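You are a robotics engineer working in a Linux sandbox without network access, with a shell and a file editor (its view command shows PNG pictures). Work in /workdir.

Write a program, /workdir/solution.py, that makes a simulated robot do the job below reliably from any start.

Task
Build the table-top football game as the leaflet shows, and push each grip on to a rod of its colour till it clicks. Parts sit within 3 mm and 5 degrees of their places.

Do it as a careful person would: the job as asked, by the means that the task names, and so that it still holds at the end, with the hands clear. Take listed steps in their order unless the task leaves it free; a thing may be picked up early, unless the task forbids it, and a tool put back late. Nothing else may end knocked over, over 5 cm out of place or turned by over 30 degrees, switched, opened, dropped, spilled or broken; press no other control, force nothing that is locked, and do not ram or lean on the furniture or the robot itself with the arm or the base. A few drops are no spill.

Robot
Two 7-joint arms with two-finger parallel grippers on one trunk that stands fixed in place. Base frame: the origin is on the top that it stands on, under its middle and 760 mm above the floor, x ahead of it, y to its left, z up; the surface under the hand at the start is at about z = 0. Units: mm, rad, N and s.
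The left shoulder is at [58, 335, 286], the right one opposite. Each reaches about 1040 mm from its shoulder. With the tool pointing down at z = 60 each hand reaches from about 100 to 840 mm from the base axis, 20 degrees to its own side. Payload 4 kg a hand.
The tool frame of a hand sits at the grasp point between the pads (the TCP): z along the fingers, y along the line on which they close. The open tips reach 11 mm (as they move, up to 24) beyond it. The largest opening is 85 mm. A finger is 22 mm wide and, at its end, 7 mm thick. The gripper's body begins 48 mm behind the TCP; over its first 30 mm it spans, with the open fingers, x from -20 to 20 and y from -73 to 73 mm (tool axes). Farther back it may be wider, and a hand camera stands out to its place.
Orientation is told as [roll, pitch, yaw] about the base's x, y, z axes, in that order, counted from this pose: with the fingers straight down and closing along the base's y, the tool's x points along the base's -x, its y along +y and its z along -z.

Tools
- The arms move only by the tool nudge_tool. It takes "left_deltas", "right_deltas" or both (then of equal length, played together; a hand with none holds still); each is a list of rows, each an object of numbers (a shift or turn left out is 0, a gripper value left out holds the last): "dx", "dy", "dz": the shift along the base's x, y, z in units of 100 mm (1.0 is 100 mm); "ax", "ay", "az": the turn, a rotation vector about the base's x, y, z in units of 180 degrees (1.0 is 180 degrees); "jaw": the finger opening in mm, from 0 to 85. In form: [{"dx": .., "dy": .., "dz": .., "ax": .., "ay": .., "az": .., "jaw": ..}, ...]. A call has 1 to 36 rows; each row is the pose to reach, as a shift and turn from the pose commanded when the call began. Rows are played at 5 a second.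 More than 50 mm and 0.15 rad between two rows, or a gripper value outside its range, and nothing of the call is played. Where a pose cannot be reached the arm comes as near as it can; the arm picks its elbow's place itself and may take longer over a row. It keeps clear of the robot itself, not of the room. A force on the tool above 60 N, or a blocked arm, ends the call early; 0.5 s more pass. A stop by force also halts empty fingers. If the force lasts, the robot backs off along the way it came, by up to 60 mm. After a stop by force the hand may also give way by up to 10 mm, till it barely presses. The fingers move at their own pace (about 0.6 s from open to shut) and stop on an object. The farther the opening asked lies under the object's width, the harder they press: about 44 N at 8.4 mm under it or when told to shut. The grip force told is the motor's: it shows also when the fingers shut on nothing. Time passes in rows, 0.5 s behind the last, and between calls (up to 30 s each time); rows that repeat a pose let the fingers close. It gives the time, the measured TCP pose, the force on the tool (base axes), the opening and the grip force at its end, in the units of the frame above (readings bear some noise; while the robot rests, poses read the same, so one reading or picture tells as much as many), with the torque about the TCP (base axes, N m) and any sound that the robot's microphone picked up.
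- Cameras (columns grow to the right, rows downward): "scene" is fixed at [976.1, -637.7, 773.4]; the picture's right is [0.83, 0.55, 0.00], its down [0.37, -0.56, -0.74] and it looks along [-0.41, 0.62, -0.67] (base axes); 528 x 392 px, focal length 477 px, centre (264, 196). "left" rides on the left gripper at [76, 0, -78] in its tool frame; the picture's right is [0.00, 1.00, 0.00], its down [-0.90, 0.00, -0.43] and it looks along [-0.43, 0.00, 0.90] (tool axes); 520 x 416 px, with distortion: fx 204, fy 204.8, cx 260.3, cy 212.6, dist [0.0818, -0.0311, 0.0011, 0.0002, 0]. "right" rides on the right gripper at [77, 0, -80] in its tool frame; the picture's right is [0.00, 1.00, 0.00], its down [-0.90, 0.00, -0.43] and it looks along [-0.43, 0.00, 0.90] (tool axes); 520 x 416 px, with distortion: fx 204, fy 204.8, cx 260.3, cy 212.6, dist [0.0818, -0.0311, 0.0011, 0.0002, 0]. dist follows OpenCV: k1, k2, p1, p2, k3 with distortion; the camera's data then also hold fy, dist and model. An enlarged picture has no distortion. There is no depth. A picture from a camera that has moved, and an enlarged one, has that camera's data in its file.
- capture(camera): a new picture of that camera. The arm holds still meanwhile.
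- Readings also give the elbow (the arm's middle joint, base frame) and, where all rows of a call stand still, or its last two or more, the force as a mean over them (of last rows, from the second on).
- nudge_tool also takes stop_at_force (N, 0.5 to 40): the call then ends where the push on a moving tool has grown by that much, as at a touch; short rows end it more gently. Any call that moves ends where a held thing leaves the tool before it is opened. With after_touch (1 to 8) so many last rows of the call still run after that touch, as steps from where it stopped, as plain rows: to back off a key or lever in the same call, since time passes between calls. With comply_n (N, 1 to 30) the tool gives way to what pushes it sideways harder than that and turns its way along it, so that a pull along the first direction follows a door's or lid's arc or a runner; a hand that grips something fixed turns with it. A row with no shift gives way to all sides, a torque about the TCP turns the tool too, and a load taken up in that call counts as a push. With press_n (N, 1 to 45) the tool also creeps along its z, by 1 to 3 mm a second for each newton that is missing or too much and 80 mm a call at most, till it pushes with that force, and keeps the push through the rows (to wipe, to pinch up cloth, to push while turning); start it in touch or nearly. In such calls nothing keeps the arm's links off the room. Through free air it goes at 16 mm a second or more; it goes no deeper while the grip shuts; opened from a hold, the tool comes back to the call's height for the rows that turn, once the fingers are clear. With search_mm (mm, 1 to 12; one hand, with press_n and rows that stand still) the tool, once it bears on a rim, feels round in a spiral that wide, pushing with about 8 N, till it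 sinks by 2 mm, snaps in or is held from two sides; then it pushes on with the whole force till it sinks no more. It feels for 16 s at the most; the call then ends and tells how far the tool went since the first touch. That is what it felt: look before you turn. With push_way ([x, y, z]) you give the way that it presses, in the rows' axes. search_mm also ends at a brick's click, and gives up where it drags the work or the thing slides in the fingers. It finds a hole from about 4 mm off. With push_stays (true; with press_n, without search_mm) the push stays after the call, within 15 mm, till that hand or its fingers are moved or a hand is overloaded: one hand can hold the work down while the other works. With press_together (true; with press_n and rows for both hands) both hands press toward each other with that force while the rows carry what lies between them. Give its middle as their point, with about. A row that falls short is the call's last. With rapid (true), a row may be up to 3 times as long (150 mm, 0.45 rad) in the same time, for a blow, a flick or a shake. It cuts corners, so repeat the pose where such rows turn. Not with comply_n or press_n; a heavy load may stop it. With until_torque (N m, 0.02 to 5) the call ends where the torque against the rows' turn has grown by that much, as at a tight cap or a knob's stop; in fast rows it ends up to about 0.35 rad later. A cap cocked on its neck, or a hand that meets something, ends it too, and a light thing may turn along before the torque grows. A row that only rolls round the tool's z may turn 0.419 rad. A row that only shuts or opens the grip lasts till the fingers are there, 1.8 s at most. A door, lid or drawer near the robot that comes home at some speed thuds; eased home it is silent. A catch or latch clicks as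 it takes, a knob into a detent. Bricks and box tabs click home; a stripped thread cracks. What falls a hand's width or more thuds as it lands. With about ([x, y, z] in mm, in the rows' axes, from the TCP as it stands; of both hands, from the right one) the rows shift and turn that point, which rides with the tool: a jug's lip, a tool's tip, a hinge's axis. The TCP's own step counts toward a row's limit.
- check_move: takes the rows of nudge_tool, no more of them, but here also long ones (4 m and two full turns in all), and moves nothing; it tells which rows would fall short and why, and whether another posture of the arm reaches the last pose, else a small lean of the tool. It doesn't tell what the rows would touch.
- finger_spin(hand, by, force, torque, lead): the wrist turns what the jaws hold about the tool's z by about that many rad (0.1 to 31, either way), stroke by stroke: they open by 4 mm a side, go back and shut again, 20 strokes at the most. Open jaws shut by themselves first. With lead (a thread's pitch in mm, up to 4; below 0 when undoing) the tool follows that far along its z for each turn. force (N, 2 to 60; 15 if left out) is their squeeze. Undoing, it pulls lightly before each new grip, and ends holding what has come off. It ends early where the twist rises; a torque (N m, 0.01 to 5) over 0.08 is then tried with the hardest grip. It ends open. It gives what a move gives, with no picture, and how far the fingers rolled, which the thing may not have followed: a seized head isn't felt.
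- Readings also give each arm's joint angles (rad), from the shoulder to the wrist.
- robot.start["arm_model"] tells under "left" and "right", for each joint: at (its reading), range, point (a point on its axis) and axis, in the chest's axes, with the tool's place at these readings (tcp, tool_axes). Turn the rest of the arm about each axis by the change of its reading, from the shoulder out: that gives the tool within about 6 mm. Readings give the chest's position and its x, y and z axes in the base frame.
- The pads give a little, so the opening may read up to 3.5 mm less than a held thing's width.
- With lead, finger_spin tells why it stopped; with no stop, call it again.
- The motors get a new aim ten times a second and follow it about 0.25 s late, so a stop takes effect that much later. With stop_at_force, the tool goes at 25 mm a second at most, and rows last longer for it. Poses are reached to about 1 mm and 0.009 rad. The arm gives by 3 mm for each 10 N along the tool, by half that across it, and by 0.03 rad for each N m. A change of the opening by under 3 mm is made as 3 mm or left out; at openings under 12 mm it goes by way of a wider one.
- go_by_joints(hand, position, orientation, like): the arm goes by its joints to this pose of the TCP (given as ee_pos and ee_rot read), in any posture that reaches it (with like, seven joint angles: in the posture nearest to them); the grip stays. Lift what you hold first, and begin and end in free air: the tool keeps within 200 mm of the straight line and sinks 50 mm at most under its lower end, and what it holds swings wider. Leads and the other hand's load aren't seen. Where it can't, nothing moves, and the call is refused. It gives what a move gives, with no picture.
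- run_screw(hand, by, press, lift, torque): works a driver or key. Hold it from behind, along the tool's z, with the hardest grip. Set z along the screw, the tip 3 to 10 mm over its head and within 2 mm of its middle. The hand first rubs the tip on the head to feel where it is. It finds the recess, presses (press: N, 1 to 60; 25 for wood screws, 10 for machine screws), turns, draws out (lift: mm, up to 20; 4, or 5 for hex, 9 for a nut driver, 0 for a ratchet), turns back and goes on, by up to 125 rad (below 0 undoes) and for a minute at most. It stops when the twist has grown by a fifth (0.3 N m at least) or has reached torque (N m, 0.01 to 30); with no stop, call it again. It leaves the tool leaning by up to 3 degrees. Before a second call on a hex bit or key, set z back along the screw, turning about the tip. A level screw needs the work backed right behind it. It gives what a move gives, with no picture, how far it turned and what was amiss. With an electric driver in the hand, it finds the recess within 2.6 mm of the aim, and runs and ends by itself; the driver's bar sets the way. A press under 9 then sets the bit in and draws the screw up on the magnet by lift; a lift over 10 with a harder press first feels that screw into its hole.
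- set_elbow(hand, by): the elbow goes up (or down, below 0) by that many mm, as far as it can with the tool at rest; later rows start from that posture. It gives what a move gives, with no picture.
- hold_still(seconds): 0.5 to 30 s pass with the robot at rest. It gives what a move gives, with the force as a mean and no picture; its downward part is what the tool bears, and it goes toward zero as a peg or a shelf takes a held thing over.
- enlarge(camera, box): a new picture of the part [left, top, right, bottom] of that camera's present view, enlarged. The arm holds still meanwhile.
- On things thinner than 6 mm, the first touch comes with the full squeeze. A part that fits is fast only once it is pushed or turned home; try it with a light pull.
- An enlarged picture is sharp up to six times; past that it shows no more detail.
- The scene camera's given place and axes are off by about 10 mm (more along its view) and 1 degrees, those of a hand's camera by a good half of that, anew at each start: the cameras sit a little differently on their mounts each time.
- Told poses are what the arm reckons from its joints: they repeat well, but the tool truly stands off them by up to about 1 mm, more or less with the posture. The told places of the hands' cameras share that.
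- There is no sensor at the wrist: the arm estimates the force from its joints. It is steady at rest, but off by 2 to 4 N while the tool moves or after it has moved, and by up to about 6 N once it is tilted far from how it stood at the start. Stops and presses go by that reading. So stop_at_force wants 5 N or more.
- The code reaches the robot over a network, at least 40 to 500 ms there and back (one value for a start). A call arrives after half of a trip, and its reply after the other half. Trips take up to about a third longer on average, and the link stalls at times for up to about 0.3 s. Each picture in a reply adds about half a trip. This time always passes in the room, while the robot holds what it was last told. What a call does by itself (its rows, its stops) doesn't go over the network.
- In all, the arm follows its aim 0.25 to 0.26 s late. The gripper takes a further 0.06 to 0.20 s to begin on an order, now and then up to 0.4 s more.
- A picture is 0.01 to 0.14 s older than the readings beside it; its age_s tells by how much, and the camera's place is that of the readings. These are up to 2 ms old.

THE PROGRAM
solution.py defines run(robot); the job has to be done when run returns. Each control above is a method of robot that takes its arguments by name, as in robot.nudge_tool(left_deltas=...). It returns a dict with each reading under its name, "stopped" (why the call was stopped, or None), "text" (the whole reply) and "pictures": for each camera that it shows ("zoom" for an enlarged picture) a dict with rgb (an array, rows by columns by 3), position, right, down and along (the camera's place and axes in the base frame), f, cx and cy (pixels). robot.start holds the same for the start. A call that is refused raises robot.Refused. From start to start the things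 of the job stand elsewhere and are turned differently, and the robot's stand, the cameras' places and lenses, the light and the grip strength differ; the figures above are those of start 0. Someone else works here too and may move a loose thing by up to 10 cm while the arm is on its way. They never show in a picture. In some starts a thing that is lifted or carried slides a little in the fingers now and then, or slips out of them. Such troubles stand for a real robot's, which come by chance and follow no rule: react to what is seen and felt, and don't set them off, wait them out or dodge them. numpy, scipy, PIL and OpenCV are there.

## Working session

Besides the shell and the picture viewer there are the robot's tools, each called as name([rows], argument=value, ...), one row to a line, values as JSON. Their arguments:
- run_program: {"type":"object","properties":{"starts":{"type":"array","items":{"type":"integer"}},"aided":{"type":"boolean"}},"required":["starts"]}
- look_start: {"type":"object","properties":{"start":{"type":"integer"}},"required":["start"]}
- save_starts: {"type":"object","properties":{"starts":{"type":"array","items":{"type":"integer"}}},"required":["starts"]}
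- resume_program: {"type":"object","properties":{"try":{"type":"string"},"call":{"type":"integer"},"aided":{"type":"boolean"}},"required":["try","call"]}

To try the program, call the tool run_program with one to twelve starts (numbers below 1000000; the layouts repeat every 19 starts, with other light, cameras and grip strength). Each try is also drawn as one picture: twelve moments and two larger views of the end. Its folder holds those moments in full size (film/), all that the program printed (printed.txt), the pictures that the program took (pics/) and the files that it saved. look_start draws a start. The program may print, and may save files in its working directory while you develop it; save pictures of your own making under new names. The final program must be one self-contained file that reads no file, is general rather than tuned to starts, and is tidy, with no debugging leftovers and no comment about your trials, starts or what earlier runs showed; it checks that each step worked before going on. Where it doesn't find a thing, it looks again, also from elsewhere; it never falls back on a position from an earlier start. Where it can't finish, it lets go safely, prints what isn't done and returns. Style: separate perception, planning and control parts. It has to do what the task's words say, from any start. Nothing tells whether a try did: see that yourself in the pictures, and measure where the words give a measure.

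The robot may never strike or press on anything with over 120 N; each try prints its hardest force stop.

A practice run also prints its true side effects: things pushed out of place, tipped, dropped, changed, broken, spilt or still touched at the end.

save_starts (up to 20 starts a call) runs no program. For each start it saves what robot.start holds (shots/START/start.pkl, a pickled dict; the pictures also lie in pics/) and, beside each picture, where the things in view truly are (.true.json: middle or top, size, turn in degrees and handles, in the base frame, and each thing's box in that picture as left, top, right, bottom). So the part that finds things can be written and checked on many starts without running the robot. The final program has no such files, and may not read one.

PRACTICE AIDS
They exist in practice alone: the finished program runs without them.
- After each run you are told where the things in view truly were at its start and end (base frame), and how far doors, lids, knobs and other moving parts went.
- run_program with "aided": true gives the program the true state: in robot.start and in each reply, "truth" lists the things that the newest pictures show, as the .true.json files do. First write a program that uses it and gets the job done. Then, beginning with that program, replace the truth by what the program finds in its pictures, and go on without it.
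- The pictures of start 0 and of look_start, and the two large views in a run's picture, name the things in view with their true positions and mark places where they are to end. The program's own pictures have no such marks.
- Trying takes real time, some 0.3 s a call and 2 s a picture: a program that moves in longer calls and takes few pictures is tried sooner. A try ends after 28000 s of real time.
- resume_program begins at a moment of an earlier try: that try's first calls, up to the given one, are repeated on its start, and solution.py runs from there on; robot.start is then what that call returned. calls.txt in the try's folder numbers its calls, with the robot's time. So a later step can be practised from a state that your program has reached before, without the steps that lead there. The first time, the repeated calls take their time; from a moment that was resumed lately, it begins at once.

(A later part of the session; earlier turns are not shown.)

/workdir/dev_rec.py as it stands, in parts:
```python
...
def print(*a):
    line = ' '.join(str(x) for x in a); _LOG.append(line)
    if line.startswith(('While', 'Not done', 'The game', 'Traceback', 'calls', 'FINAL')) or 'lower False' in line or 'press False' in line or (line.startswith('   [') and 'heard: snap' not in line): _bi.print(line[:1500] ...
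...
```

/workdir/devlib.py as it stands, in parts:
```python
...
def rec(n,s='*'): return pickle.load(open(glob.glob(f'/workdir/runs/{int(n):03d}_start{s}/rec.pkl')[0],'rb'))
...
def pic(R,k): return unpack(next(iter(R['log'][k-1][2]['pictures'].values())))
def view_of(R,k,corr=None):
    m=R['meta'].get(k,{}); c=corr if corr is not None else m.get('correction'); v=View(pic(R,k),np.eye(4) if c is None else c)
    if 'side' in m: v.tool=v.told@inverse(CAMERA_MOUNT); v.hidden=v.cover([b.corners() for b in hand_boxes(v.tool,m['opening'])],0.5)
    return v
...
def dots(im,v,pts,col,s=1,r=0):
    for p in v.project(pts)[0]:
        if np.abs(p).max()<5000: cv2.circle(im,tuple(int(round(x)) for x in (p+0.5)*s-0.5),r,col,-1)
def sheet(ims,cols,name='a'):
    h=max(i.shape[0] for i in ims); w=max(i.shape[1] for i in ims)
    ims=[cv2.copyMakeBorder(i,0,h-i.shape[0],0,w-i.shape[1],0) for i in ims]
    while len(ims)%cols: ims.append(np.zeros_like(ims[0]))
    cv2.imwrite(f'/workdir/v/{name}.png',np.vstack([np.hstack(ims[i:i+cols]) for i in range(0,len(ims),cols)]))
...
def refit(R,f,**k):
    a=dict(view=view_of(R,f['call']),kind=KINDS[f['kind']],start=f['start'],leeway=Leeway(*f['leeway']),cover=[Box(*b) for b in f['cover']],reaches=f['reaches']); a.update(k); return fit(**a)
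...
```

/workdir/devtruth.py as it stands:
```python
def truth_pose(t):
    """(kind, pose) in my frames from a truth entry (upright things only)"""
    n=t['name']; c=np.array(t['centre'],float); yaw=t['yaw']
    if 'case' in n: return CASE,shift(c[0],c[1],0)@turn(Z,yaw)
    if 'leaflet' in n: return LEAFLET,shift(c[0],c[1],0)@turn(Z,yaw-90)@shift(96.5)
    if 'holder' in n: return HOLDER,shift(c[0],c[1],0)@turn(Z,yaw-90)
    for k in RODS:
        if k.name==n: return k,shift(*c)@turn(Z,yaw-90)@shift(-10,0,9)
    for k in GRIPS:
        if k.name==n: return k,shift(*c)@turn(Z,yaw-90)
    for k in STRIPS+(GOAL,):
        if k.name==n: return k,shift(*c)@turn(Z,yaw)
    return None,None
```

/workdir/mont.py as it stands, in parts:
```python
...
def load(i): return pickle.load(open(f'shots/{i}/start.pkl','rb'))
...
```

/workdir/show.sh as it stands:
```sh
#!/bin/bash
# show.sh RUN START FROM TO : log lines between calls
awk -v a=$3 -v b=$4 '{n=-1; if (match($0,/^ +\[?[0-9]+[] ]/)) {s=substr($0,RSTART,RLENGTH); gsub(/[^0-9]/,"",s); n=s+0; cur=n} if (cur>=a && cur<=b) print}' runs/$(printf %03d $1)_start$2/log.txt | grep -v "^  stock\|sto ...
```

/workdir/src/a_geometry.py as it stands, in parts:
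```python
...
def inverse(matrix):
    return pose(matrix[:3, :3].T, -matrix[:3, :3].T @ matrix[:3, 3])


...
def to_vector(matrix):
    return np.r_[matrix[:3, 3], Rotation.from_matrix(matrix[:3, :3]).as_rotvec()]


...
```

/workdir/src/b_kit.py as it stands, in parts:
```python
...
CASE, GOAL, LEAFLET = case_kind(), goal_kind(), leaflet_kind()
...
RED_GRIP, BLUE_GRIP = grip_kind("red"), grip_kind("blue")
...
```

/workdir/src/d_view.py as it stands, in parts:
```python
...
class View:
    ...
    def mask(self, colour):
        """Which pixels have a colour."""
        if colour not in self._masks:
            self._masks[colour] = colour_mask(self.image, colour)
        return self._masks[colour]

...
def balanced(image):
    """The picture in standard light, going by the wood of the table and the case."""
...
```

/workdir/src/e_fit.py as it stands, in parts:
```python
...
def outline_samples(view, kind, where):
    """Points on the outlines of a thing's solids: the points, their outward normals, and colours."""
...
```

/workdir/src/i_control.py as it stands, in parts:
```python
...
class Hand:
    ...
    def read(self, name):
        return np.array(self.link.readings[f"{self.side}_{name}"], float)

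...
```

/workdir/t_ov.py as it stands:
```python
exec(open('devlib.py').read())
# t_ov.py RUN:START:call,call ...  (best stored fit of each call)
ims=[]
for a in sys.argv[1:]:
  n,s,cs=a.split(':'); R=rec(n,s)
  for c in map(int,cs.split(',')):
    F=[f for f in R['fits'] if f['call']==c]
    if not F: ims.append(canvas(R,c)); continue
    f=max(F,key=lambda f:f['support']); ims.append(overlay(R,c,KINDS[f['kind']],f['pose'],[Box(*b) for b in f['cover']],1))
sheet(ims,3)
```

```bash
cd /workdir && cat > t_slips.py <<'E'
exec(open('devlib.py').read())
import os
for d in sorted(glob.glob('runs/*/rec.pkl')):
    if int(d[5:8])<int(sys.argv[1]): continue
    R=pickle.load(open(d,'rb'))
    for k,(n,kw,r) in enumerate(R['log'],1):
        if not isinstance(r,str) and r['stopped'] and 'left the tool' in r['stopped']:
            side='left' if 'left hand' in r['stopped'] else 'right'
            g=max(j for j in range(1,k) if R['log'][j-1][0]=='nudge_tool' and len(R['log'][j-1][1].get(side+'_deltas',[]))==1 and 'jaw' in R['log'][j-1][1][side+'_deltas'][0])
            G=R['log'][g-1][2]
            print(d[5:-8],k,'grasp call',g,'dt %.1f'%(r['time']-G['time']),'from',G[side+'_ee_pos'],'at',r[side+'_ee_pos'],r['stopped'][11:18],'of',len(kw[side+'_deltas']))
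            P=np.array(G[side+'_ee_pos']); t0=min(G['truth'],key=lambda t:np.linalg.norm(np.array(t['centre'])-P)); 
            T=R['log'][k][2].get('truth',[]) if not isinstance(R['log'][k][2],str) else []
            print('     ',t0['name'],t0['centre'],t0['yaw'],'->',[(t['centre'],t['yaw'],t['tilt']) for t in T if t['name']==t0['name']])
E
python3 t_slips.py 10; ./show.sh 21 15 40 200 190
```

```text
020_start12 277 grasp call 270 dt 13.1 from [525.4, -470.8, 26.8] at [528.8, -358.1, 99.8] row 14  of 24
      red grip [524.0, -470.0, 8.0] 32.0 -> [([532.0, -522.0, 9.0], 6.0, 90), ([478.0, -511.0, 8.0], 52.0, 90)]
021_start13 199 grasp call 190 dt 18.4 from [699.2, -144.7, 26.0] at [527.5, -202.3, 215.7] row 6 ( of 6
      side rail [658.0, -100.0, 6.0] 133.0 -> [([423.0, -326.0, 60.0], 165.0, 0), ([483.0, -127.0, 51.0], 146.0, 8)]
021_start4 83 grasp call 80 dt 10.5 from [594.1, 6.9, 36.7] at [469.9, -409.6, 154.3] row 4 ( of 5
      goal [584.0, -3.0, 21.0] 45.0 -> [([425.0, -474.0, 33.0], 59.0, 180), ([652.0, 30.0, 21.0], 52.0, 0)]
021_start5 408 grasp call 362 dt 59.1 from [405.8, -158.3, 26.1] at [428.7, -95.1, 72.7] row 5 ( of 12
      blue grip [408.0, -159.0, 8.0] -102.0 -> [([359.0, -214.0, 9.0], -129.0, 90), ([475.0, -152.0, 8.0], -2.0, 90)]
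021_start8 251 grasp call 249 dt 4.6 from [606.9, 444.8, 26.0] at [567.7, 276.2, 124.1] row 6 ( of 12
      blue end bar [607.0, 445.0, 6.0] 177.0 -> [([580.0, 336.0, 6.0], -177.0, 0)]
 48 check_loose side rail s0.69 v1.00 d[ 1.4 1. -0.3 0. -0. -0.1] err(-1.4 -1.7 -0.5|-0.4)
 took right cost 0.3 lean 0 open +14 width 16.1 to [500. 100. 6.]
 54 check_load side rail s0.92 v0.62 d[ 0.1 0.7 -1.1 -0. 0.1 -0.2] err(1.0 -1.7 -1.8|-0.2 tilt 1)
 54 check_load side rail s0.92 v0.62 d[ 0.5 0.7 -2.6 -0.1 0.1 -0.2] err(0.6 -1.7 -3.2|-0.2 tilt 1)
 lower True [ 0.18 -1.52 -0.35] [ 0.4 -1.8 0.2]
== fitting the goal call 59 t 194
 62 check_loose goal s0.89 v1.00 d[ 1.4 1. -0.6 -0.2 -0.2 0.1] err(2.2 0.9 -0.8|0.3)
 62 check_loose goal s0.70 v1.00 d[-1.3 -1. -0.9 0.1 0.1 0. ] err(2.1 0.9 -1.1|-179.7)
 took right cost 0.4 lean 0 open +14 width 54.9 to [ 388. -496. 33.]
 69 check_case case s1.00 v0.75 d[-0.9 0. -0.1 0.1 -0.1 0.1] err(0.6 0.2 -0.1|-0.1)
 71 check_load goal s0.83 v0.78 d[ 0.1 0.4 -0.4 0. -0.1 0.1] err(-0.2 0.6 0.3|0.2)
 71 check_load goal s0.83 v0.78 d[ 0.1 0.4 -0.4 0. -0.1 0.1] err(-0.2 0.6 0.3|0.2)
 lower True [ 0.06 -1.7 0.08] [-1.6 -0.4 1.1]
 77 sits goal s0.89 v0.95 d[ 0.2 -0.1 -0.1 -0. -0.2 -0.3] err(-0.3 -0.5 -0.6|-0.4)
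== fitting the goal call 77 t 239
 79 check_loose goal s0.98 v1.00 d[ 0.5 1.6 -0.8 -0.1 -0.2 0.5] err(1.4 0.7 -1.3|-0.6)
 79 check_loose goal s0.70 v1.00 d[-0.6 -1.6 -0.8 0. 0.1 0.4] err(1.4 0.7 -1.3|179.3)
 took right cost 0.6 lean 12 open +14 width 54.9 to [ 604. -280. 33.]
 84 check_case case s1.00 v0.72 d[ 1.1 0. -0.5 -0.1 0. -0.1] err(1.8 0.2 -0.5|-0.1)
 86 check_load goal s0.76 v0.77 d[-0.2 0.4 -0. -0.3 -0.2 0.1] err(2.0 1.4 -0.3|-0.1)
 86 check_load goal s0.76 v0.77 d[-0.2 0.4 -0. -0.3 -0.2 0.1] err(2.0 1.4 -0.3|-0.1)
 lower True [ 0.6 -0.87 0.64] [-2. -1.4 2.6]
 92 sits goal s1.00 v0.94 d[ 0.6 -0.5 0. -0.1 -0.2 -0. ] err(2.6 0.9 -0.9|-0.2)
== fitting the red defence rod call 92 t 276
 94 check_loose red defence rod s0.82 v0.95 d[ 1. -0.6 0. -0. 0. 0.3] err(0.1 0.2 0.0|-0.2)
 took right cost 0.7 lean 0 open +14 width 12.0 to [ 432. -451. 48.]
 99 check_case case s1.00 v0.86 d[-0.1 -1.2 -0.1 0.1 0.2 -0.1] err(1.7 -1.0 -0.7|-0.2)
 100 check_load red defence rod s0.89 v0.78 d[-0.3 0.4 -0.2 -0. 0.1 -0.2] err(0.1 1.7 -0.5|-0.5)
 100 check_load red defence rod s0.88 v0.79 d[-0.5 0.4 -0.7 -0. 0.1 -0.2] err(-0.1 1.7 -1.0|-0.5)
 lower True [-0.43 -1.32 -0.27] [-1.4 -2.2 0.3]
 106 sits red defence rod s0.85 v0.89 d[-0.4 -0.6 -0.1 0.8 0. 0.2] err(0.3 1.8 -0.4|-0.0)
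== fitting the red attack rod call 106 t 308
 108 check_loose red attack rod s0.79 v0.96 d[ 0.7 0.1 -0.4 -0. -0. 0.1] err(0.0 0.6 -0.4|-0.2)
 took right cost 0.7 lean 0 open +14 width 12.0 to [ 518. -367. 48.]
 113 check_case case s1.00 v0.72 d[-0. 0.5 0.3 0. -0. -0. ] err(1.7 -0.5 -0.4|-0.2)
 114 check_load red attack rod s0.92 v0.71 d[ 0.2 0.4 -0.7 0.2 0.3 0. ] err(0.0 1.4 -1.4|-0.5)
 114 check_load red attack rod s0.90 v0.71 d[ 0.1 0.4 -1. 0.3 0.5 0. ] err(-0.2 1.4 -1.7|-0.5)
 lower True [ 0.26 -1.27 -0.5 ] [-1.4 -1.9 1.4]
 120 sits red attack rod s0.82 v0.90 d[ 0.3 -0.3 -0.1 0.8 0. 0.1] err(0.3 1.1 -0.5|-0.2)
== fitting the blue attack rod call 120 t 340
 122 check_loose blue attack rod s0.85 v0.96 d[-0.6 -0.3 -0.2 0. 0. 0.3] err(-0.5 -0.6 -0.1|-0.2)
 took right cost 0.6 lean 0 open +14 width 12.0 to [ 475. -409. 49.]
 127 check_case case s1.00 v0.75 d[-0.1 -0.3 0. -0. 0. -0. ] err(1.6 -0.8 -0.3|-0.3)
 128 check_load blue attack rod s0.83 v0.76 d[-0.1 -0.5 -0.3 -0.2 -0.1 -0.3] err(0.2 -1.6 -1.1|-0.6)
 128 check_load blue attack rod s0.79 v0.76 d[-0. -0.4 -0.4 -0.2 -0.2 -0.3] err(0.2 -1.6 -1.2|-0.6)
 lower True [-0.02 -0.94 -0.73] [-0.2 -1.1 0.8]
 134 sits blue attack rod s0.89 v0.90 d[-0.8 0.3 -0. 0.4 0. -0. ] err(0.1 -1.1 -0.3|-0.3)
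== fitting the blue defence rod call 134 t 371
 136 check_loose blue defence rod s0.74 v0.95 d[-1.4 -0.4 -0.1 0. 0. 0. ] err(-0.1 -1.1 -0.1|-0.2)
 took right cost 0.8 lean 0 open +14 width 12.0 to [ 561. -325. 48.]
 141 check_case case s1.00 v0.71 d[ 0.1 0.2 -0. -0. 0.1 0. ] err(1.7 -0.6 -0.4|-0.2)
 143 check_load blue defence rod s0.86 v0.75 d[ 0.1 -0.3 -0.4 0.1 0. -0. ] err(0.5 -1.5 -1.5|-0.3)
 143 check_load blue defence rod s0.85 v0.75 d[ 0.3 -0.3 -0.7 0.1 -0.2 -0. ] err(0.7 -1.5 -1.8|-0.3)
 lower True [ 0.48 -1.22 0.03] [-0.6 -1.4 2.2]
 149 sits blue defence rod s0.85 v0.90 d[-0.3 -0.4 0. -0.7 0. -0.1] err(0.3 -1.8 -0.8|-0.3)
== fitting the side rail call 149 t 403
 151 check_loose side rail s0.86 v1.00 d[ 1.7 -0.2 0. -0. -0. -0. ] err(1.5 -1.1 -0.2|-0.3)
 took right cost 0.2 lean 0 open +14 width 16.1 to [ 553. -445. 60.]
 156 check_case case s1.00 v0.71 d[ 0.1 0. -0.7 -0.1 -0.1 -0. ] err(1.7 -0.6 -1.0|-0.2)
 158 check_load side rail s0.92 v0.62 d[ 1. 0.6 -0.3 -0. 0.2 -0.2] err(1.7 1.1 -0.2|0.3)
 158 check_load side rail s0.94 v0.61 d[ 1.3 0.6 -0.9 -0. 0.4 -0.2] err(2.0 1.1 -0.9|0.4)
 lower True [-0.55 -1.17 0.06] [-2.3 -0.1 2.7]
 164 sits side rail s0.98 v0.87 d[-0.9 0.1 -0.1 0. 0. -0.1] err(1.4 1.0 -1.0|-0.3)
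== fitting the side rail call 164 t 445
 167 check_loose side rail s0.81 v1.00 d[ 0.3 -0.1 -0.6 0. -0. -0. ] err(0.4 -2.0 -0.6|-0.2)
While fitting the side rail: the fingers did not get hold of the side rail.
 177 refind_case case s1.00 v0.89 d[ 0.7 -0.5 -0.3 -0. 0.1 -0.4] err(1.3 -0.5 -0.3|-0.4)
 196 check_loose side rail s0.60 v1.00 d[ 0.1 -0.6 -0.2 -0. 0. -0.1] err(-54.3 -2.2 -0.4|0.3)
 took right cost 0.2 lean 0 open +14 width 16.1 to [ 440. -331. 60.]
```

```bash
cd /workdir && ./show.sh 21 15 196 330 170; echo; ./show.sh 21 5 355 460 190 | grep -v check_load
```

```text
 196 check_loose side rail s0.60 v1.00 d[ 0.1 -0.6 -0.2 -0. 0. -0.1] err(-54.3 -2.2 -0.4|0.3)
 took right cost 0.2 lean 0 open +14 width 16.1 to [ 440. -331. 60.]
 201 check_case case s1.00 v0.71 d[-0.1 0.2 -0.3 0. -0.2 0.1] err(1.2 -0.2 -0.6|-0.3)
 203 check_load side rail s0.40 v0.62 d[ 0.3 -1. -0.5 0.1 0.5 -0.3] err(-53.4 0.2 5.7|-0.7 tilt 3)
 203 check_load side rail s0.59 v0.67 d[ 3.2 -0.2 -8. -0. 1.3 -0.3] err(-50.5 1.0 -1.8|-0.7 tilt 3)
 lower True [ 0.82 -0.16 -0.29] [-1.6 -0.8 1.4]
 209 sits side rail s0.50 v0.88 d[-0.7 0.8 0.1 -0. 0. 0.5] err(-52.1 0.7 -18.6|0.2 tilt 7)
== fitting the blue end bar call 209 t 575
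 212 check_loose blue end bar s0.96 v1.00 d[ 0.1 0.1 0.3 -0. -0. 0.1] err(0.4 -0.9 -0.1|-0.0)
 took left cost 4.7 lean 45 open +14 width 16.1 to [650. -25. 6.]
 218 check_load blue end bar s0.95 v0.51 d[-0.6 0.2 -0.3 0.1 -0. 0.2] err(0.4 -0.6 0.0|-0.3)
 218 check_load blue end bar s1.00 v0.52 d[-3.4 -0.1 -3.4 -0. 0. 0.1] err(-2.4 -0.9 -3.0|-0.3)
 lower True [-0.95 -0.62 -0.36] [3.1 0.9 2.7]
 226 check_loose blue end bar s0.90 v1.00 d[ 2.1 -0.6 -0. -0. -0. -0.1] err(1.4 -1.3 -0.0|-0.4)
 took right cost 0.1 lean 0 open +14 width 16.1 to [ 598. -288. 71.]
 231 check_case case s1.00 v0.74 d[ 0.6 0.6 -0.1 -0. -0.1 0. ] err(1.8 0.4 -0.7|-0.3)
 233 check_load blue end bar s0.99 v0.84 d[ 0.1 0.5 -0.7 -0.1 -0. -0.1] err(1.4 -1.2 -0.2|-0.4)
 233 check_load blue end bar s0.99 v0.84 d[ 0.1 0.5 -0.9 -0.1 0.1 -0.1] err(1.4 -1.2 -0.4|-0.4)
 [235 nudge_tool] stopped in row 4 (right hand): the force on the tool changed by as much as was asked; the commanded pose now lies on the row's line, as far along as the
 lower False [-0.28 -1.21 44.53] [-0.9 -1. -0.9]
 238 check_case case s1.00 v0.76 d[-0.2 0. 0.1 0. -0. -0. ] err(1.6 0.4 -0.6|-0.4)
 240 check_load blue end bar s0.85 v0.82 d[ 0.3 0.1 0.9 0. -2.3 0. ] err(1.6 -0.6 0.5|-0.4 tilt 5)
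 240 check_load blue end bar s0.99 v0.82 d[ 0.2 -0. 0. -0.1 -4.5 0.1] err(1.6 -0.7 -0.3|-0.3 tilt 5)
 [242 nudge_tool] stopped in row 6 (right hand): the force on the tool changed by as much as was asked; the commanded pose now lies on the row's line, as far along as the
 lower False [-2.01 -0.54 42.56] [-3.8 -3.4 -5.5]
 245 check_case case s0.30 v0.76 d[-0.5 -2.6 0.1 -0. -0. -0.4] err(47.8 -2.7 -0.5|0.3 tilt 23)
While fitting the blue end bar: the case is not where it was.
 [247 nudge_tool] None | the right upper arm leant on something, up to 4 N
 [248] REFUSED nudge_tool row 1 steps farther than a row can; nothing moved
 [249 nudge_tool] None | the right upper arm leant on something, up to 6 N
 [250] REFUSED nudge_tool row 1 steps farther than a row can; nothing moved
 257 check_load blue end bar s0.52 v0.83 d[-0.2 -0.2 2.2 0.1 -0.8 0.4] err(2.0 1.5 -5.9|0.2)
 257 check_load blue end bar s0.85 v0.73 d[-2.6 -0. 4.5 0. 0.4 0.3] err(-0.3 1.7 -3.5|0.0)
 lower False [ 0.3 0.21 42.51] [-0.8 -1.1 1.1]
 263 check_load blue end bar s0.95 v0.79 d[-0. -0.2 0.6 0. 0.7 -0.3] err(2.2 -0.7 -2.5|-0.6 tilt 1)
 263 check_load blue end bar s0.95 v0.79 d[-0. -0.2 0.9 0. 0.8 -0.3] err(2.2 -0.7 -2.3|-0.6 tilt 1)
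 lower False [ 0.36 -0.8 41.9 ] [-0.9 -1.9 0.7]
 [267 nudge_tool] stopped in row 10 (right hand): the force on the tool changed by as much as was asked; the commanded pose now lies on the row's line, as far along as th
 276 refind_case case s1.00 v0.30 d[-0.7 -0.1 0.3 -0. 0. -0. ] err(1.8 -1.4 0.3|-0.0)
 312 check_loose blue end bar s0.92 v1.00 d[ 1.9 -0.9 -0. 0. -0. -0.3] err(1.4 -1.6 -0.2|-0.5)
 took right cost 0.1 lean 0 open +14 width 16.1 to [443. 7. 72.]
 317 check_case case s1.00 v0.74 d[ 0.7 1.1 -0.7 -0. -0.1 0.1] err(2.5 -0.3 -0.4|0.1)
 319 check_load blue end bar s0.89 v0.83 d[ 0.5 0.4 -0.8 -0.1 0. -0.1] err(0.9 -1.0 -0.8|-0.1 tilt 1)
 319 check_load blue end bar s0.90 v0.83 d[ 0.7 0.4 -1.2 -0.1 0.4 -0.1] err(1.0 -1.0 -1.3|-0.1 tilt 1)
 lower True [-0.55 -1.19 -0.61] [-1.9 -0.8 1.1]
 325 sits blue end bar s0.96 v0.82 d[-0.4 -0.1 -1. 0. -0. 0.1] err(-0.9 -1.8 3.8|0.2 tilt 4)
== fitting the red end bar call 325 t 889
 327 check_loose red end bar s0.94 v1.00 d[ 2.3 0.9 -0.4 -0. -0. 0.1] err(1.6 -0.5 -0.5|0.3)
 took right cost 1.4 lean 12 open +14 width 16.1 to [ 397. -275. 71.]

 360 check_loose blue grip s0.99 v1.00 d[-0.2 -0.2 0. 0. 0. -0.2] err(0.8 0.4 -0.1|0.0)
 360 check_loose blue grip s0.78 v1.00 d[ 1.5 0.2 0. 0. -0. -0.1] err(-0.5 0.4 -0.1|-179.9)
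 took right cost 0.3 lean 0 open +14 width 15.5 to [ 428. -111. 49.]
 365 check_case case s1.00 v0.31 d[-0.1 -0. 0.1 0. 0. -0. ] err(1.1 -1.0 0.1|0.0)
 366 check_rod blue defence rod s0.77 v0.40 d[ 0.1 -0.3 -0. -0.7 -0. -0.1] err(-0.7 -0.8 -0.1|-0.1)
 371 check_rod blue defence rod s0.73 v0.72 d[-0.7 0.3 0. -0.4 -0. 0.2] err(-1.3 -0.2 -0.0|0.2)
 374 check_rod blue defence rod s0.98 v0.15 d[ 0.4 0. -0.1 -1. 0. -0. ] err(-0.9 -0.4 -0.1|0.0)
 [406 nudge_tool] stopped in row 1 (right hand): the arm was blocked; the commanded pose is now the measured one | stops so far: 1 / stopped in row 1 (right hand): the arm was blocked; the c
 press False 8 11 15 14 15 18 20 21 22 25 27 17 20 24 26 18 22 26 27 19 21 22 25 29 32 32 32 32 33 1 -0
 [408 nudge_tool] stopped in row 5 (right hand): the held thing left the tool; the commanded pose is now the measured one | stops so far: 1 / stopped in row 5 (right hand): the held thing le
 409 check_rod blue defence rod s0.31 v0.26 d[-2.4 -1.9 -0.1 -6.7 0. 0. ] err(11.6 -0.9 -0.1|0.0)
While pushing a grip on to the blue defence rod: the blue defence rod is not in its notches.
 420 refind_case case s1.00 v0.86 d[ 0.6 0.1 -0.4 0. 0.1 -0.5] err(0.6 -0.9 -0.4|-0.5)
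 438 check_loose blue grip s0.81 v1.00 d[ 1. 0.4 0.3 0. -0. 0.2] err(-1.7 -0.6 0.3|-179.8)
 438 check_loose blue grip s1.00 v1.00 d[-0.1 -0.4 -0.1 -0. -0. 0.3] err(-0.8 -0.6 -0.1|0.3)
 440 check_loose blue grip s1.00 v1.00 d[-0.3 0.1 -0.2 0. -0. 0.1] err(-1.1 -0.5 -0.4|0.3)
 440 check_loose blue grip s0.79 v1.00 d[ 1.3 -0.1 -0.8 -0. -0. 0. ] err(-2.1 -0.5 -0.9|-179.7)
 took right cost 0.0 lean 0 open +14 width 15.5 to [ 428. -105. 48.]
 445 check_case case s1.00 v0.32 d[ 0.1 0. 0.3 0. 0. -0. ] err(0.7 -0.9 -0.1|-0.5)
 446 check_rod blue defence rod s0.39 v0.41 d[ 0.5 0. 0. 2.1 -0. -0.4] err(9.4 -0.7 -0.2|0.1)
While pushing a grip on to the blue defence rod: the blue defence rod is not in its notches.
 lower True [ 0.56 -0.67 0.78] [-2.1 -2. 6.1]
 457 refind_case case s1.00 v0.84 d[ 0.6 0.2 -0. 0. 0.1 0.5] err(0.6 -0.9 -0.0|-0.5)
```

```bash
cd /workdir && ./show.sh 21 5 364 380 190; python3 t_ov.py 21:5:366,368,371,374,375,409; python3 - <<'E'
exec(open('t_track.py').read().split("if __name__")[0])
R=rec(21,5)
for k in list(range(373,392))+[405,406,407,408]:
    n,kw,r=R['log'][k-1]
    print(k,n,r.get('right_ee_pos'),r.get('right_ee_rot'),r.get('right_ft_force'),r.get('left_ee_pos'),[(t['centre'],t['yaw'],t['tilt']) for t in r['truth'] if t['name'] in('blue defence rod',) or t['name']=='blue grip' and t['centre'][0]>400])
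E
```

```text
 365 check_case case s1.00 v0.31 d[-0.1 -0. 0.1 0. 0. -0. ] err(1.1 -1.0 0.1|0.0)
 366 check_rod blue defence rod s0.77 v0.40 d[ 0.1 -0.3 -0. -0.7 -0. -0.1] err(-0.7 -0.8 -0.1|-0.1)
 368 check_load blue grip s0.99 v0.48 d[-0.1 -0.1 0.5 -0. -0.2 0.1] err(-0.8 -0.3 0.3|0.1)
 368 check_load blue grip s0.99 v0.48 d[-0.2 -0.1 0.6 -0. -0.1 0.1] err(-0.9 -0.3 0.4|0.1)
 371 check_rod blue defence rod s0.73 v0.72 d[-0.7 0.3 0. -0.4 -0. 0.2] err(-1.3 -0.2 -0.0|0.2)
 374 check_rod blue defence rod s0.98 v0.15 d[ 0.4 0. -0.1 -1. 0. -0. ] err(-0.9 -0.4 -0.1|0.0)
 375 check_load blue grip s0.40 v0.44 d[ 1.9 0. 0.7 -0.1 0.1 -0.1] err(0.9 -0.8 1.0|-0.5)
 375 check_load blue grip s0.72 v0.46 d[ 8.3 0. -6.9 -0. 2.6 -0.9] err(7.3 -0.8 -6.6|-1.3)
373 nudge_tool [427.8, -141.9, 67.2] [0.002, 0.002, -1.616] [-0.5, -0.4, 1.9] [436.3, 118.8, 60.8] [([433.0, 5.0, 40.0], -2.0, 90), ([428.0, -139.0, 49.0], -2.0, 90), ([475.0, -152.0, 8.0], -2.0, 90)]
374 enlarge None None None None [([433.0, 5.0, 40.0], -2.0, 90), ([428.0, -139.0, 49.0], -2.0, 90), ([475.0, -152.0, 8.0], -2.0, 90)]
375 enlarge None None None None [([433.0, 5.0, 40.0], -2.0, 90), ([428.0, -139.0, 49.0], -2.0, 90), ([475.0, -152.0, 8.0], -2.0, 90)]
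376 nudge_tool [428.3, -129.9, 72.6] [0.002, -0.051, -1.593] [-0.2, -6.4, -1.1] [436.5, 120.7, 60.7] [([433.0, 7.0, 40.0], -2.0, 90), ([428.0, -128.0, 54.0], -1.0, 87), ([475.0, -152.0, 8.0], -2.0, 90)]
377 nudge_tool [428.8, -128.1, 72.7] [0.001, -0.054, -1.595] [0.4, -8.5, -1.0] [436.1, 122.1, 60.6] [([433.0, 8.0, 40.0], -2.0, 90), ([429.0, -126.0, 54.0], -1.0, 87), ([475.0, -152.0, 8.0], -2.0, 90)]
378 nudge_tool [428.5, -127.8, 72.2] [0.002, -0.056, -1.597] [-0.5, -11.1, -0.8] [436.5, 122.4, 60.6] [([433.0, 9.0, 40.0], -2.0, 90), ([428.0, -126.0, 54.0], -1.0, 87), ([475.0, -152.0, 8.0], -2.0, 90)]
379 nudge_tool [428.1, -127.0, 72.2] [0.003, -0.059, -1.595] [-0.3, -15.0, 0.6] [437.1, 123.0, 60.8] [([433.0, 9.0, 40.0], -2.0, 90), ([428.0, -125.0, 54.0], -1.0, 86), ([475.0, -152.0, 8.0], -2.0, 90)]
380 nudge_tool [428.3, -124.2, 72.7] [-0.004, -0.051, -1.594] [-1.6, -14.3, -0.5] [436.3, 122.0, 60.1] [([433.0, 12.0, 40.0], -2.0, 90), ([428.0, -122.0, 54.0], -1.0, 87), ([475.0, -152.0, 8.0], -2.0, 90)]
381 nudge_tool [428.7, -121.9, 72.5] [0.005, -0.047, -1.592] [-1.1, -14.6, -0.2] [436.3, 120.4, 60.4] [([433.0, 15.0, 40.0], -2.0, 90), ([429.0, -120.0, 54.0], -1.0, 87), ([475.0, -152.0, 8.0], -2.0, 90)]
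382 nudge_tool [428.8, -121.0, 72.2] [-0.001, -0.061, -1.591] [-1.2, -17.6, 0.2] [436.4, 120.7, 60.7] [([433.0, 15.0, 40.0], -2.0, 90), ([429.0, -119.0, 54.0], -1.0, 86), ([475.0, -152.0, 8.0], -2.0, 90)]
383 nudge_tool [428.5, -119.4, 71.9] [0.007, -0.052, -1.594] [-1.5, -19.9, 0.4] [436.8, 120.8, 61.3] [([433.0, 17.0, 40.0], -2.0, 90), ([429.0, -117.0, 54.0], -1.0, 87), ([475.0, -152.0, 8.0], -2.0, 90)]
384 nudge_tool [428.0, -116.4, 72.4] [-0.007, -0.054, -1.595] [-1.4, -21.1, 0.2] [437.3, 120.5, 61.0] [([433.0, 20.0, 40.0], -2.0, 90), ([428.0, -115.0, 54.0], -1.0, 87), ([475.0, -152.0, 8.0], -2.0, 90)]
385 nudge_tool [428.6, -114.4, 72.3] [0.005, -0.054, -1.588] [-3.3, -22.1, -0.4] [437.0, 121.3, 60.8] [([434.0, 22.0, 40.0], -2.0, 90), ([429.0, -113.0, 54.0], -1.0, 87), ([475.0, -152.0, 8.0], -2.0, 90)]
386 nudge_tool [429.1, -113.9, 72.4] [0.002, -0.05, -1.597] [-3.6, -25.3, -0.2] [436.9, 121.9, 60.6] [([434.0, 23.0, 40.0], -2.0, 90), ([429.0, -112.0, 54.0], -1.0, 87), ([475.0, -152.0, 8.0], -2.0, 90)]
387 nudge_tool [429.0, -112.0, 72.5] [0.003, -0.058, -1.594] [-3.1, -27.0, 1.4] [436.6, 123.1, 60.5] [([434.0, 24.0, 40.0], -2.0, 90), ([429.0, -111.0, 54.0], -1.0, 85), ([475.0, -152.0, 8.0], -2.0, 90)]
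388 nudge_tool [429.9, -101.9, 73.8] [0.004, -0.04, -1.592] [-0.9, -17.1, 0.5] [435.1, 119.2, 60.5] [([433.0, 20.0, 40.0], -1.0, 90), ([430.0, -105.0, 64.0], -2.0, 40), ([475.0, -152.0, 8.0], -2.0, 90)]
389 nudge_tool [430.0, -101.1, 74.0] [0.005, -0.045, -1.592] [-0.4, -19.8, 2.5] [435.5, 120.0, 60.3] [([433.0, 21.0, 40.0], -1.0, 90), ([430.0, -104.0, 64.0], -2.0, 40), ([475.0, -152.0, 8.0], -2.0, 90)]
390 nudge_tool [430.0, -100.5, 74.1] [0.0, -0.052, -1.595] [-1.2, -24.4, 7.8] [435.7, 120.5, 60.5] [([433.0, 21.0, 40.0], -2.0, 90), ([430.0, -103.0, 64.0], -2.0, 40), ([475.0, -152.0, 8.0], -2.0, 90)]
391 nudge_tool [429.6, -98.4, 73.8] [0.002, -0.056, -1.595] [-1.2, -25.7, 9.4] [436.6, 121.8, 61.1] [([434.0, 23.0, 40.0], -2.0, 90), ([430.0, -102.0, 64.0], -2.0, 40), ([475.0, -152.0, 8.0], -2.0, 90)]
405 nudge_tool [429.7, -73.7, 72.6] [0.0, -0.056, -1.595] [2.1, -32.6, -0.9] [435.8, 122.7, 60.5] [([433.0, 23.0, 40.0], -2.0, 90), ([475.0, -152.0, 8.0], -2.0, 90)]
406 nudge_tool [430.2, -76.1, 72.4] [-0.004, -0.061, -1.592] [0.5, -0.7, -0.5] [435.5, 120.4, 60.7] [([433.0, 21.0, 40.0], -2.0, 90), ([475.0, -152.0, 8.0], -2.0, 90)]
407 nudge_tool [430.2, -76.1, 72.4] [-0.004, -0.061, -1.592] [0.9, 0.4, -0.7] [435.5, 120.4, 60.7] [([433.0, 21.0, 40.0], -2.0, 90), ([475.0, -152.0, 8.0], -2.0, 90)]
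408 nudge_tool [428.7, -95.1, 72.7] [-0.002, -0.054, -1.588] [-0.2, 0.1, 1.8] [434.7, 119.4, 60.3] [([432.0, 20.0, 40.0], -2.0, 90), ([475.0, -152.0, 8.0], -2.0, 90)]
```

View /workdir/v/a.png

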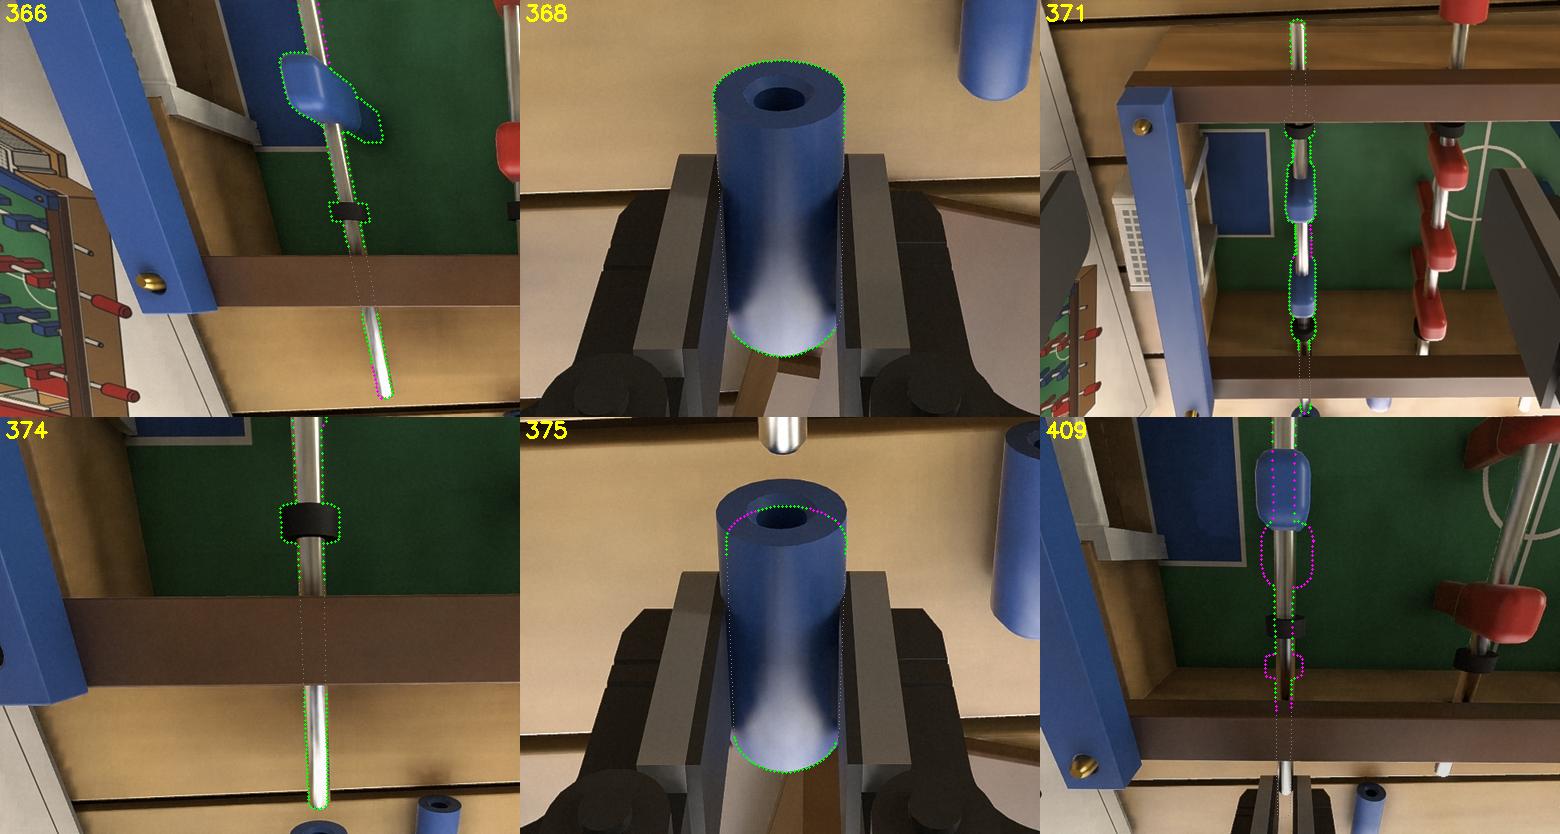

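```bash
cd /workdir && python3 - <<'E'
exec(open('devlib.py').read())
R=rec(21,5); ims=[]
for c in (368,375):
    v=view_of(R,c); f=[f for f in R['fits'] if f['call']==c][0]
    im=np.clip(v.image[:,:,::-1],0,255).astype(np.uint8).copy(); m=v.mask('blue'); im[m]=im[m]//2+np.uint8([0,100,0])
    for p,n,col in outline_samples(v,BLUE_GRIP,f['start']): dots(im,v,p,(0,0,255),1,1)
    ims.append(im)
    for r in ((2,),(2,1),(0.6,),(1,0.6,0.5)):
        g=refit(R,f,reaches=r); print(c,r,g.support,to_vector(inverse(f['start'])@g.pose))
R=rec(21,8);c=97
v=view_of(R,c); f=[f for f in R['fits'] if f['call']==c][0]
im=np.clip(v.image[:,:,::-1],0,255).astype(np.uint8).copy(); m=v.mask('white'); im[m]=im[m]//2+np.uint8([0,100,0])
for p,n,col in outline_samples(v,GOAL,f['start']): dots(im,v,p,(0,0,255),1,1)
ims.append(im)
sheet(ims,3)
E
```

```text
368 (2,) 0.6111111111111112 [ 0.05 -0.11  0.22  0.   -0.    0.  ]
368 (2, 1) 0.5934065934065934 [ 0.   -0.12  0.29 -0.   -0.    0.  ]
368 (0.6,) 1.0 [-0.07 -0.11  0.46  0.   -0.    0.  ]
368 (1, 0.6, 0.5) 0.9888888888888889 [-0.07 -0.1   0.47 -0.   -0.    0.  ]
375 (2,) 0.22727272727272727 [ 2.65  0.28 -0.86 -0.   -0.01  0.  ]
375 (2, 1) 0.27058823529411763 [ 1.74  0.09  0.86 -0.    0.    0.  ]
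375 (0.6,) 1.0 [-0.05  0.02  0.07  0.    0.    0.  ]
375 (1, 0.6, 0.5) 1.0 [-0.05  0.02  0.07  0.    0.    0.  ]
```

View /workdir/v/a.png

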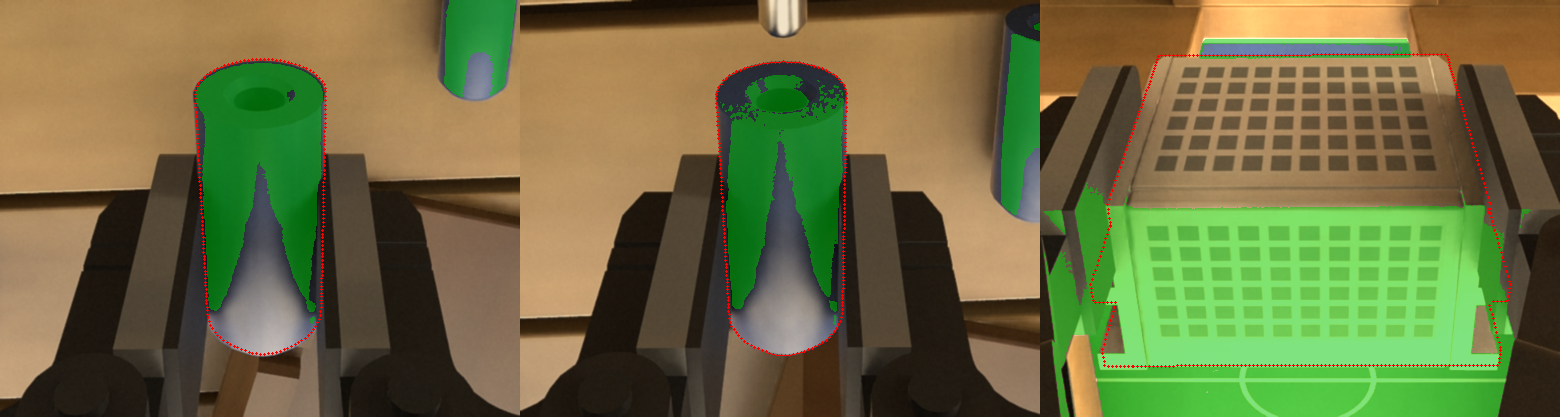

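```bash
cd /workdir && python3 - <<'E'
exec(open('devlib.py').read())
for n,s in ((21,5),(21,8)):
    R=rec(n,s); out=[]
    for k,m in R['meta'].items():
        if isinstance(k,int) and m['side']=='right':
            raw=cv2.GaussianBlur(pic(R,k)['rgb'].astype(np.float32),(0,0),0.7); b=balanced(raw); g=b.sum((0,1))/raw.sum((0,1))
            v=view_of(R,k); gm=v.mask('green')&~v.hidden
            out.append('%d %s g%s green%s'%(k,m['tag'][:10],g.round(2),np.percentile(raw[gm],70,axis=0).round() if gm.mean()>0.03 else ''))
    print('\n'.join(out[:60:2] if s==5 else out[8:40:2])); print()
E
```

```text
18 calibrate g[0.95 0.94 0.96] green[ 69. 114.  74.]
24 calibrate g[0.97 0.96 0.99] green[ 66. 109.  71.]
28 look_down g[0.94 0.93 0.94] green[ 70. 115.  75.]
32 look_down g[0.87 0.86 0.85] green
36 look_down g[0.97 0.93 0.89] green[ 68. 112.  72.]
94 check_loos g[1.06 1.03 1.04] green
100 check_load g[1.13 1.11 1.13] green[ 64. 101.  66.]
108 check_loos g[1.07 1.03 1.04] green
114 check_load g[1.19 1.18 1.21] green[ 65. 102.  67.]
122 check_loos g[0.86 0.84 0.83] green
128 check_load g[1.03 1.01 1.04] green[63. 97. 64.]
136 check_loos g[1.   0.98 0.97] green
143 check_load g[1.   1.01 1.05] green[56. 89. 59.]
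214 check_loos g[0.87 0.85 0.82] green
238 check_rod g[0.92 0.91 0.94] green[45. 73. 48.]
273 check_case g[1.25 1.26 1.3 ] green[45. 71. 46.]
276 check_load g[1.04 1.01 1.02] green
284 check_load g[1.11 1.08 1.09] green
312 check_loos g[0.91 0.88 0.84] green
318 check_rod g[1.02 1.02 1.05] green[40. 68. 43.]
326 check_rod g[1.03 1.   0.99] green[27. 44. 26.]
333 check_load g[0.94 0.9  0.84] green
344 look_down g[0.96 0.94 0.96] green[46. 72. 47.]
348 look_down g[0.96 0.92 0.9 ] green
360 check_loos g[0.98 0.97 0.98] green
366 check_rod g[1.03 1.03 1.07] green[40. 66. 42.]
374 check_rod g[1.01 0.99 0.98] green[28. 46. 27.]
409 check_rod g[0.9  0.83 0.69] green[30. 51. 30.]
422 look_down g[1.05 1.03 1.05] green[40. 64. 42.]
426 look_down g[0.96 0.93 0.9 ] green

36 look_down g[0.91 0.86 0.8 ] green[ 73. 121.  78.]
58 look_down g[1.01 1.   1.04] green[ 69. 115.  75.]
62 look_down g[0.97 0.94 0.9 ] green
122 look_down g[1.21 1.2  1.26] green[56. 93. 60.]
126 look_down g[0.99 0.96 0.94] green[ 60. 103.  66.]
130 look_down g[0.97 0.93 0.9 ] green[ 68. 114.  74.]
163 check_case g[1.07 1.1  1.18] green[ 60. 102.  66.]
170 sits g[0.99 0.98 1.01] green[57. 97. 63.]
177 check_case g[0.98 0.97 0.98] green[ 65. 104.  69.]
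184 sits g[1.12 1.12 1.16] green[51. 83. 54.]
191 check_case g[1.05 1.06 1.1 ] green[52. 86. 55.]
198 sits g[0.96 0.96 0.99] green[49. 80. 52.]
205 check_case g[1.03 1.03 1.05] green[48. 75. 50.]
213 sits g[1.17 1.16 1.19] green[47. 73. 49.]
260 look_down g[1.02 1.01 1.04] green[46. 75. 49.]
264 look_down g[0.84 0.81 0.78] green
```

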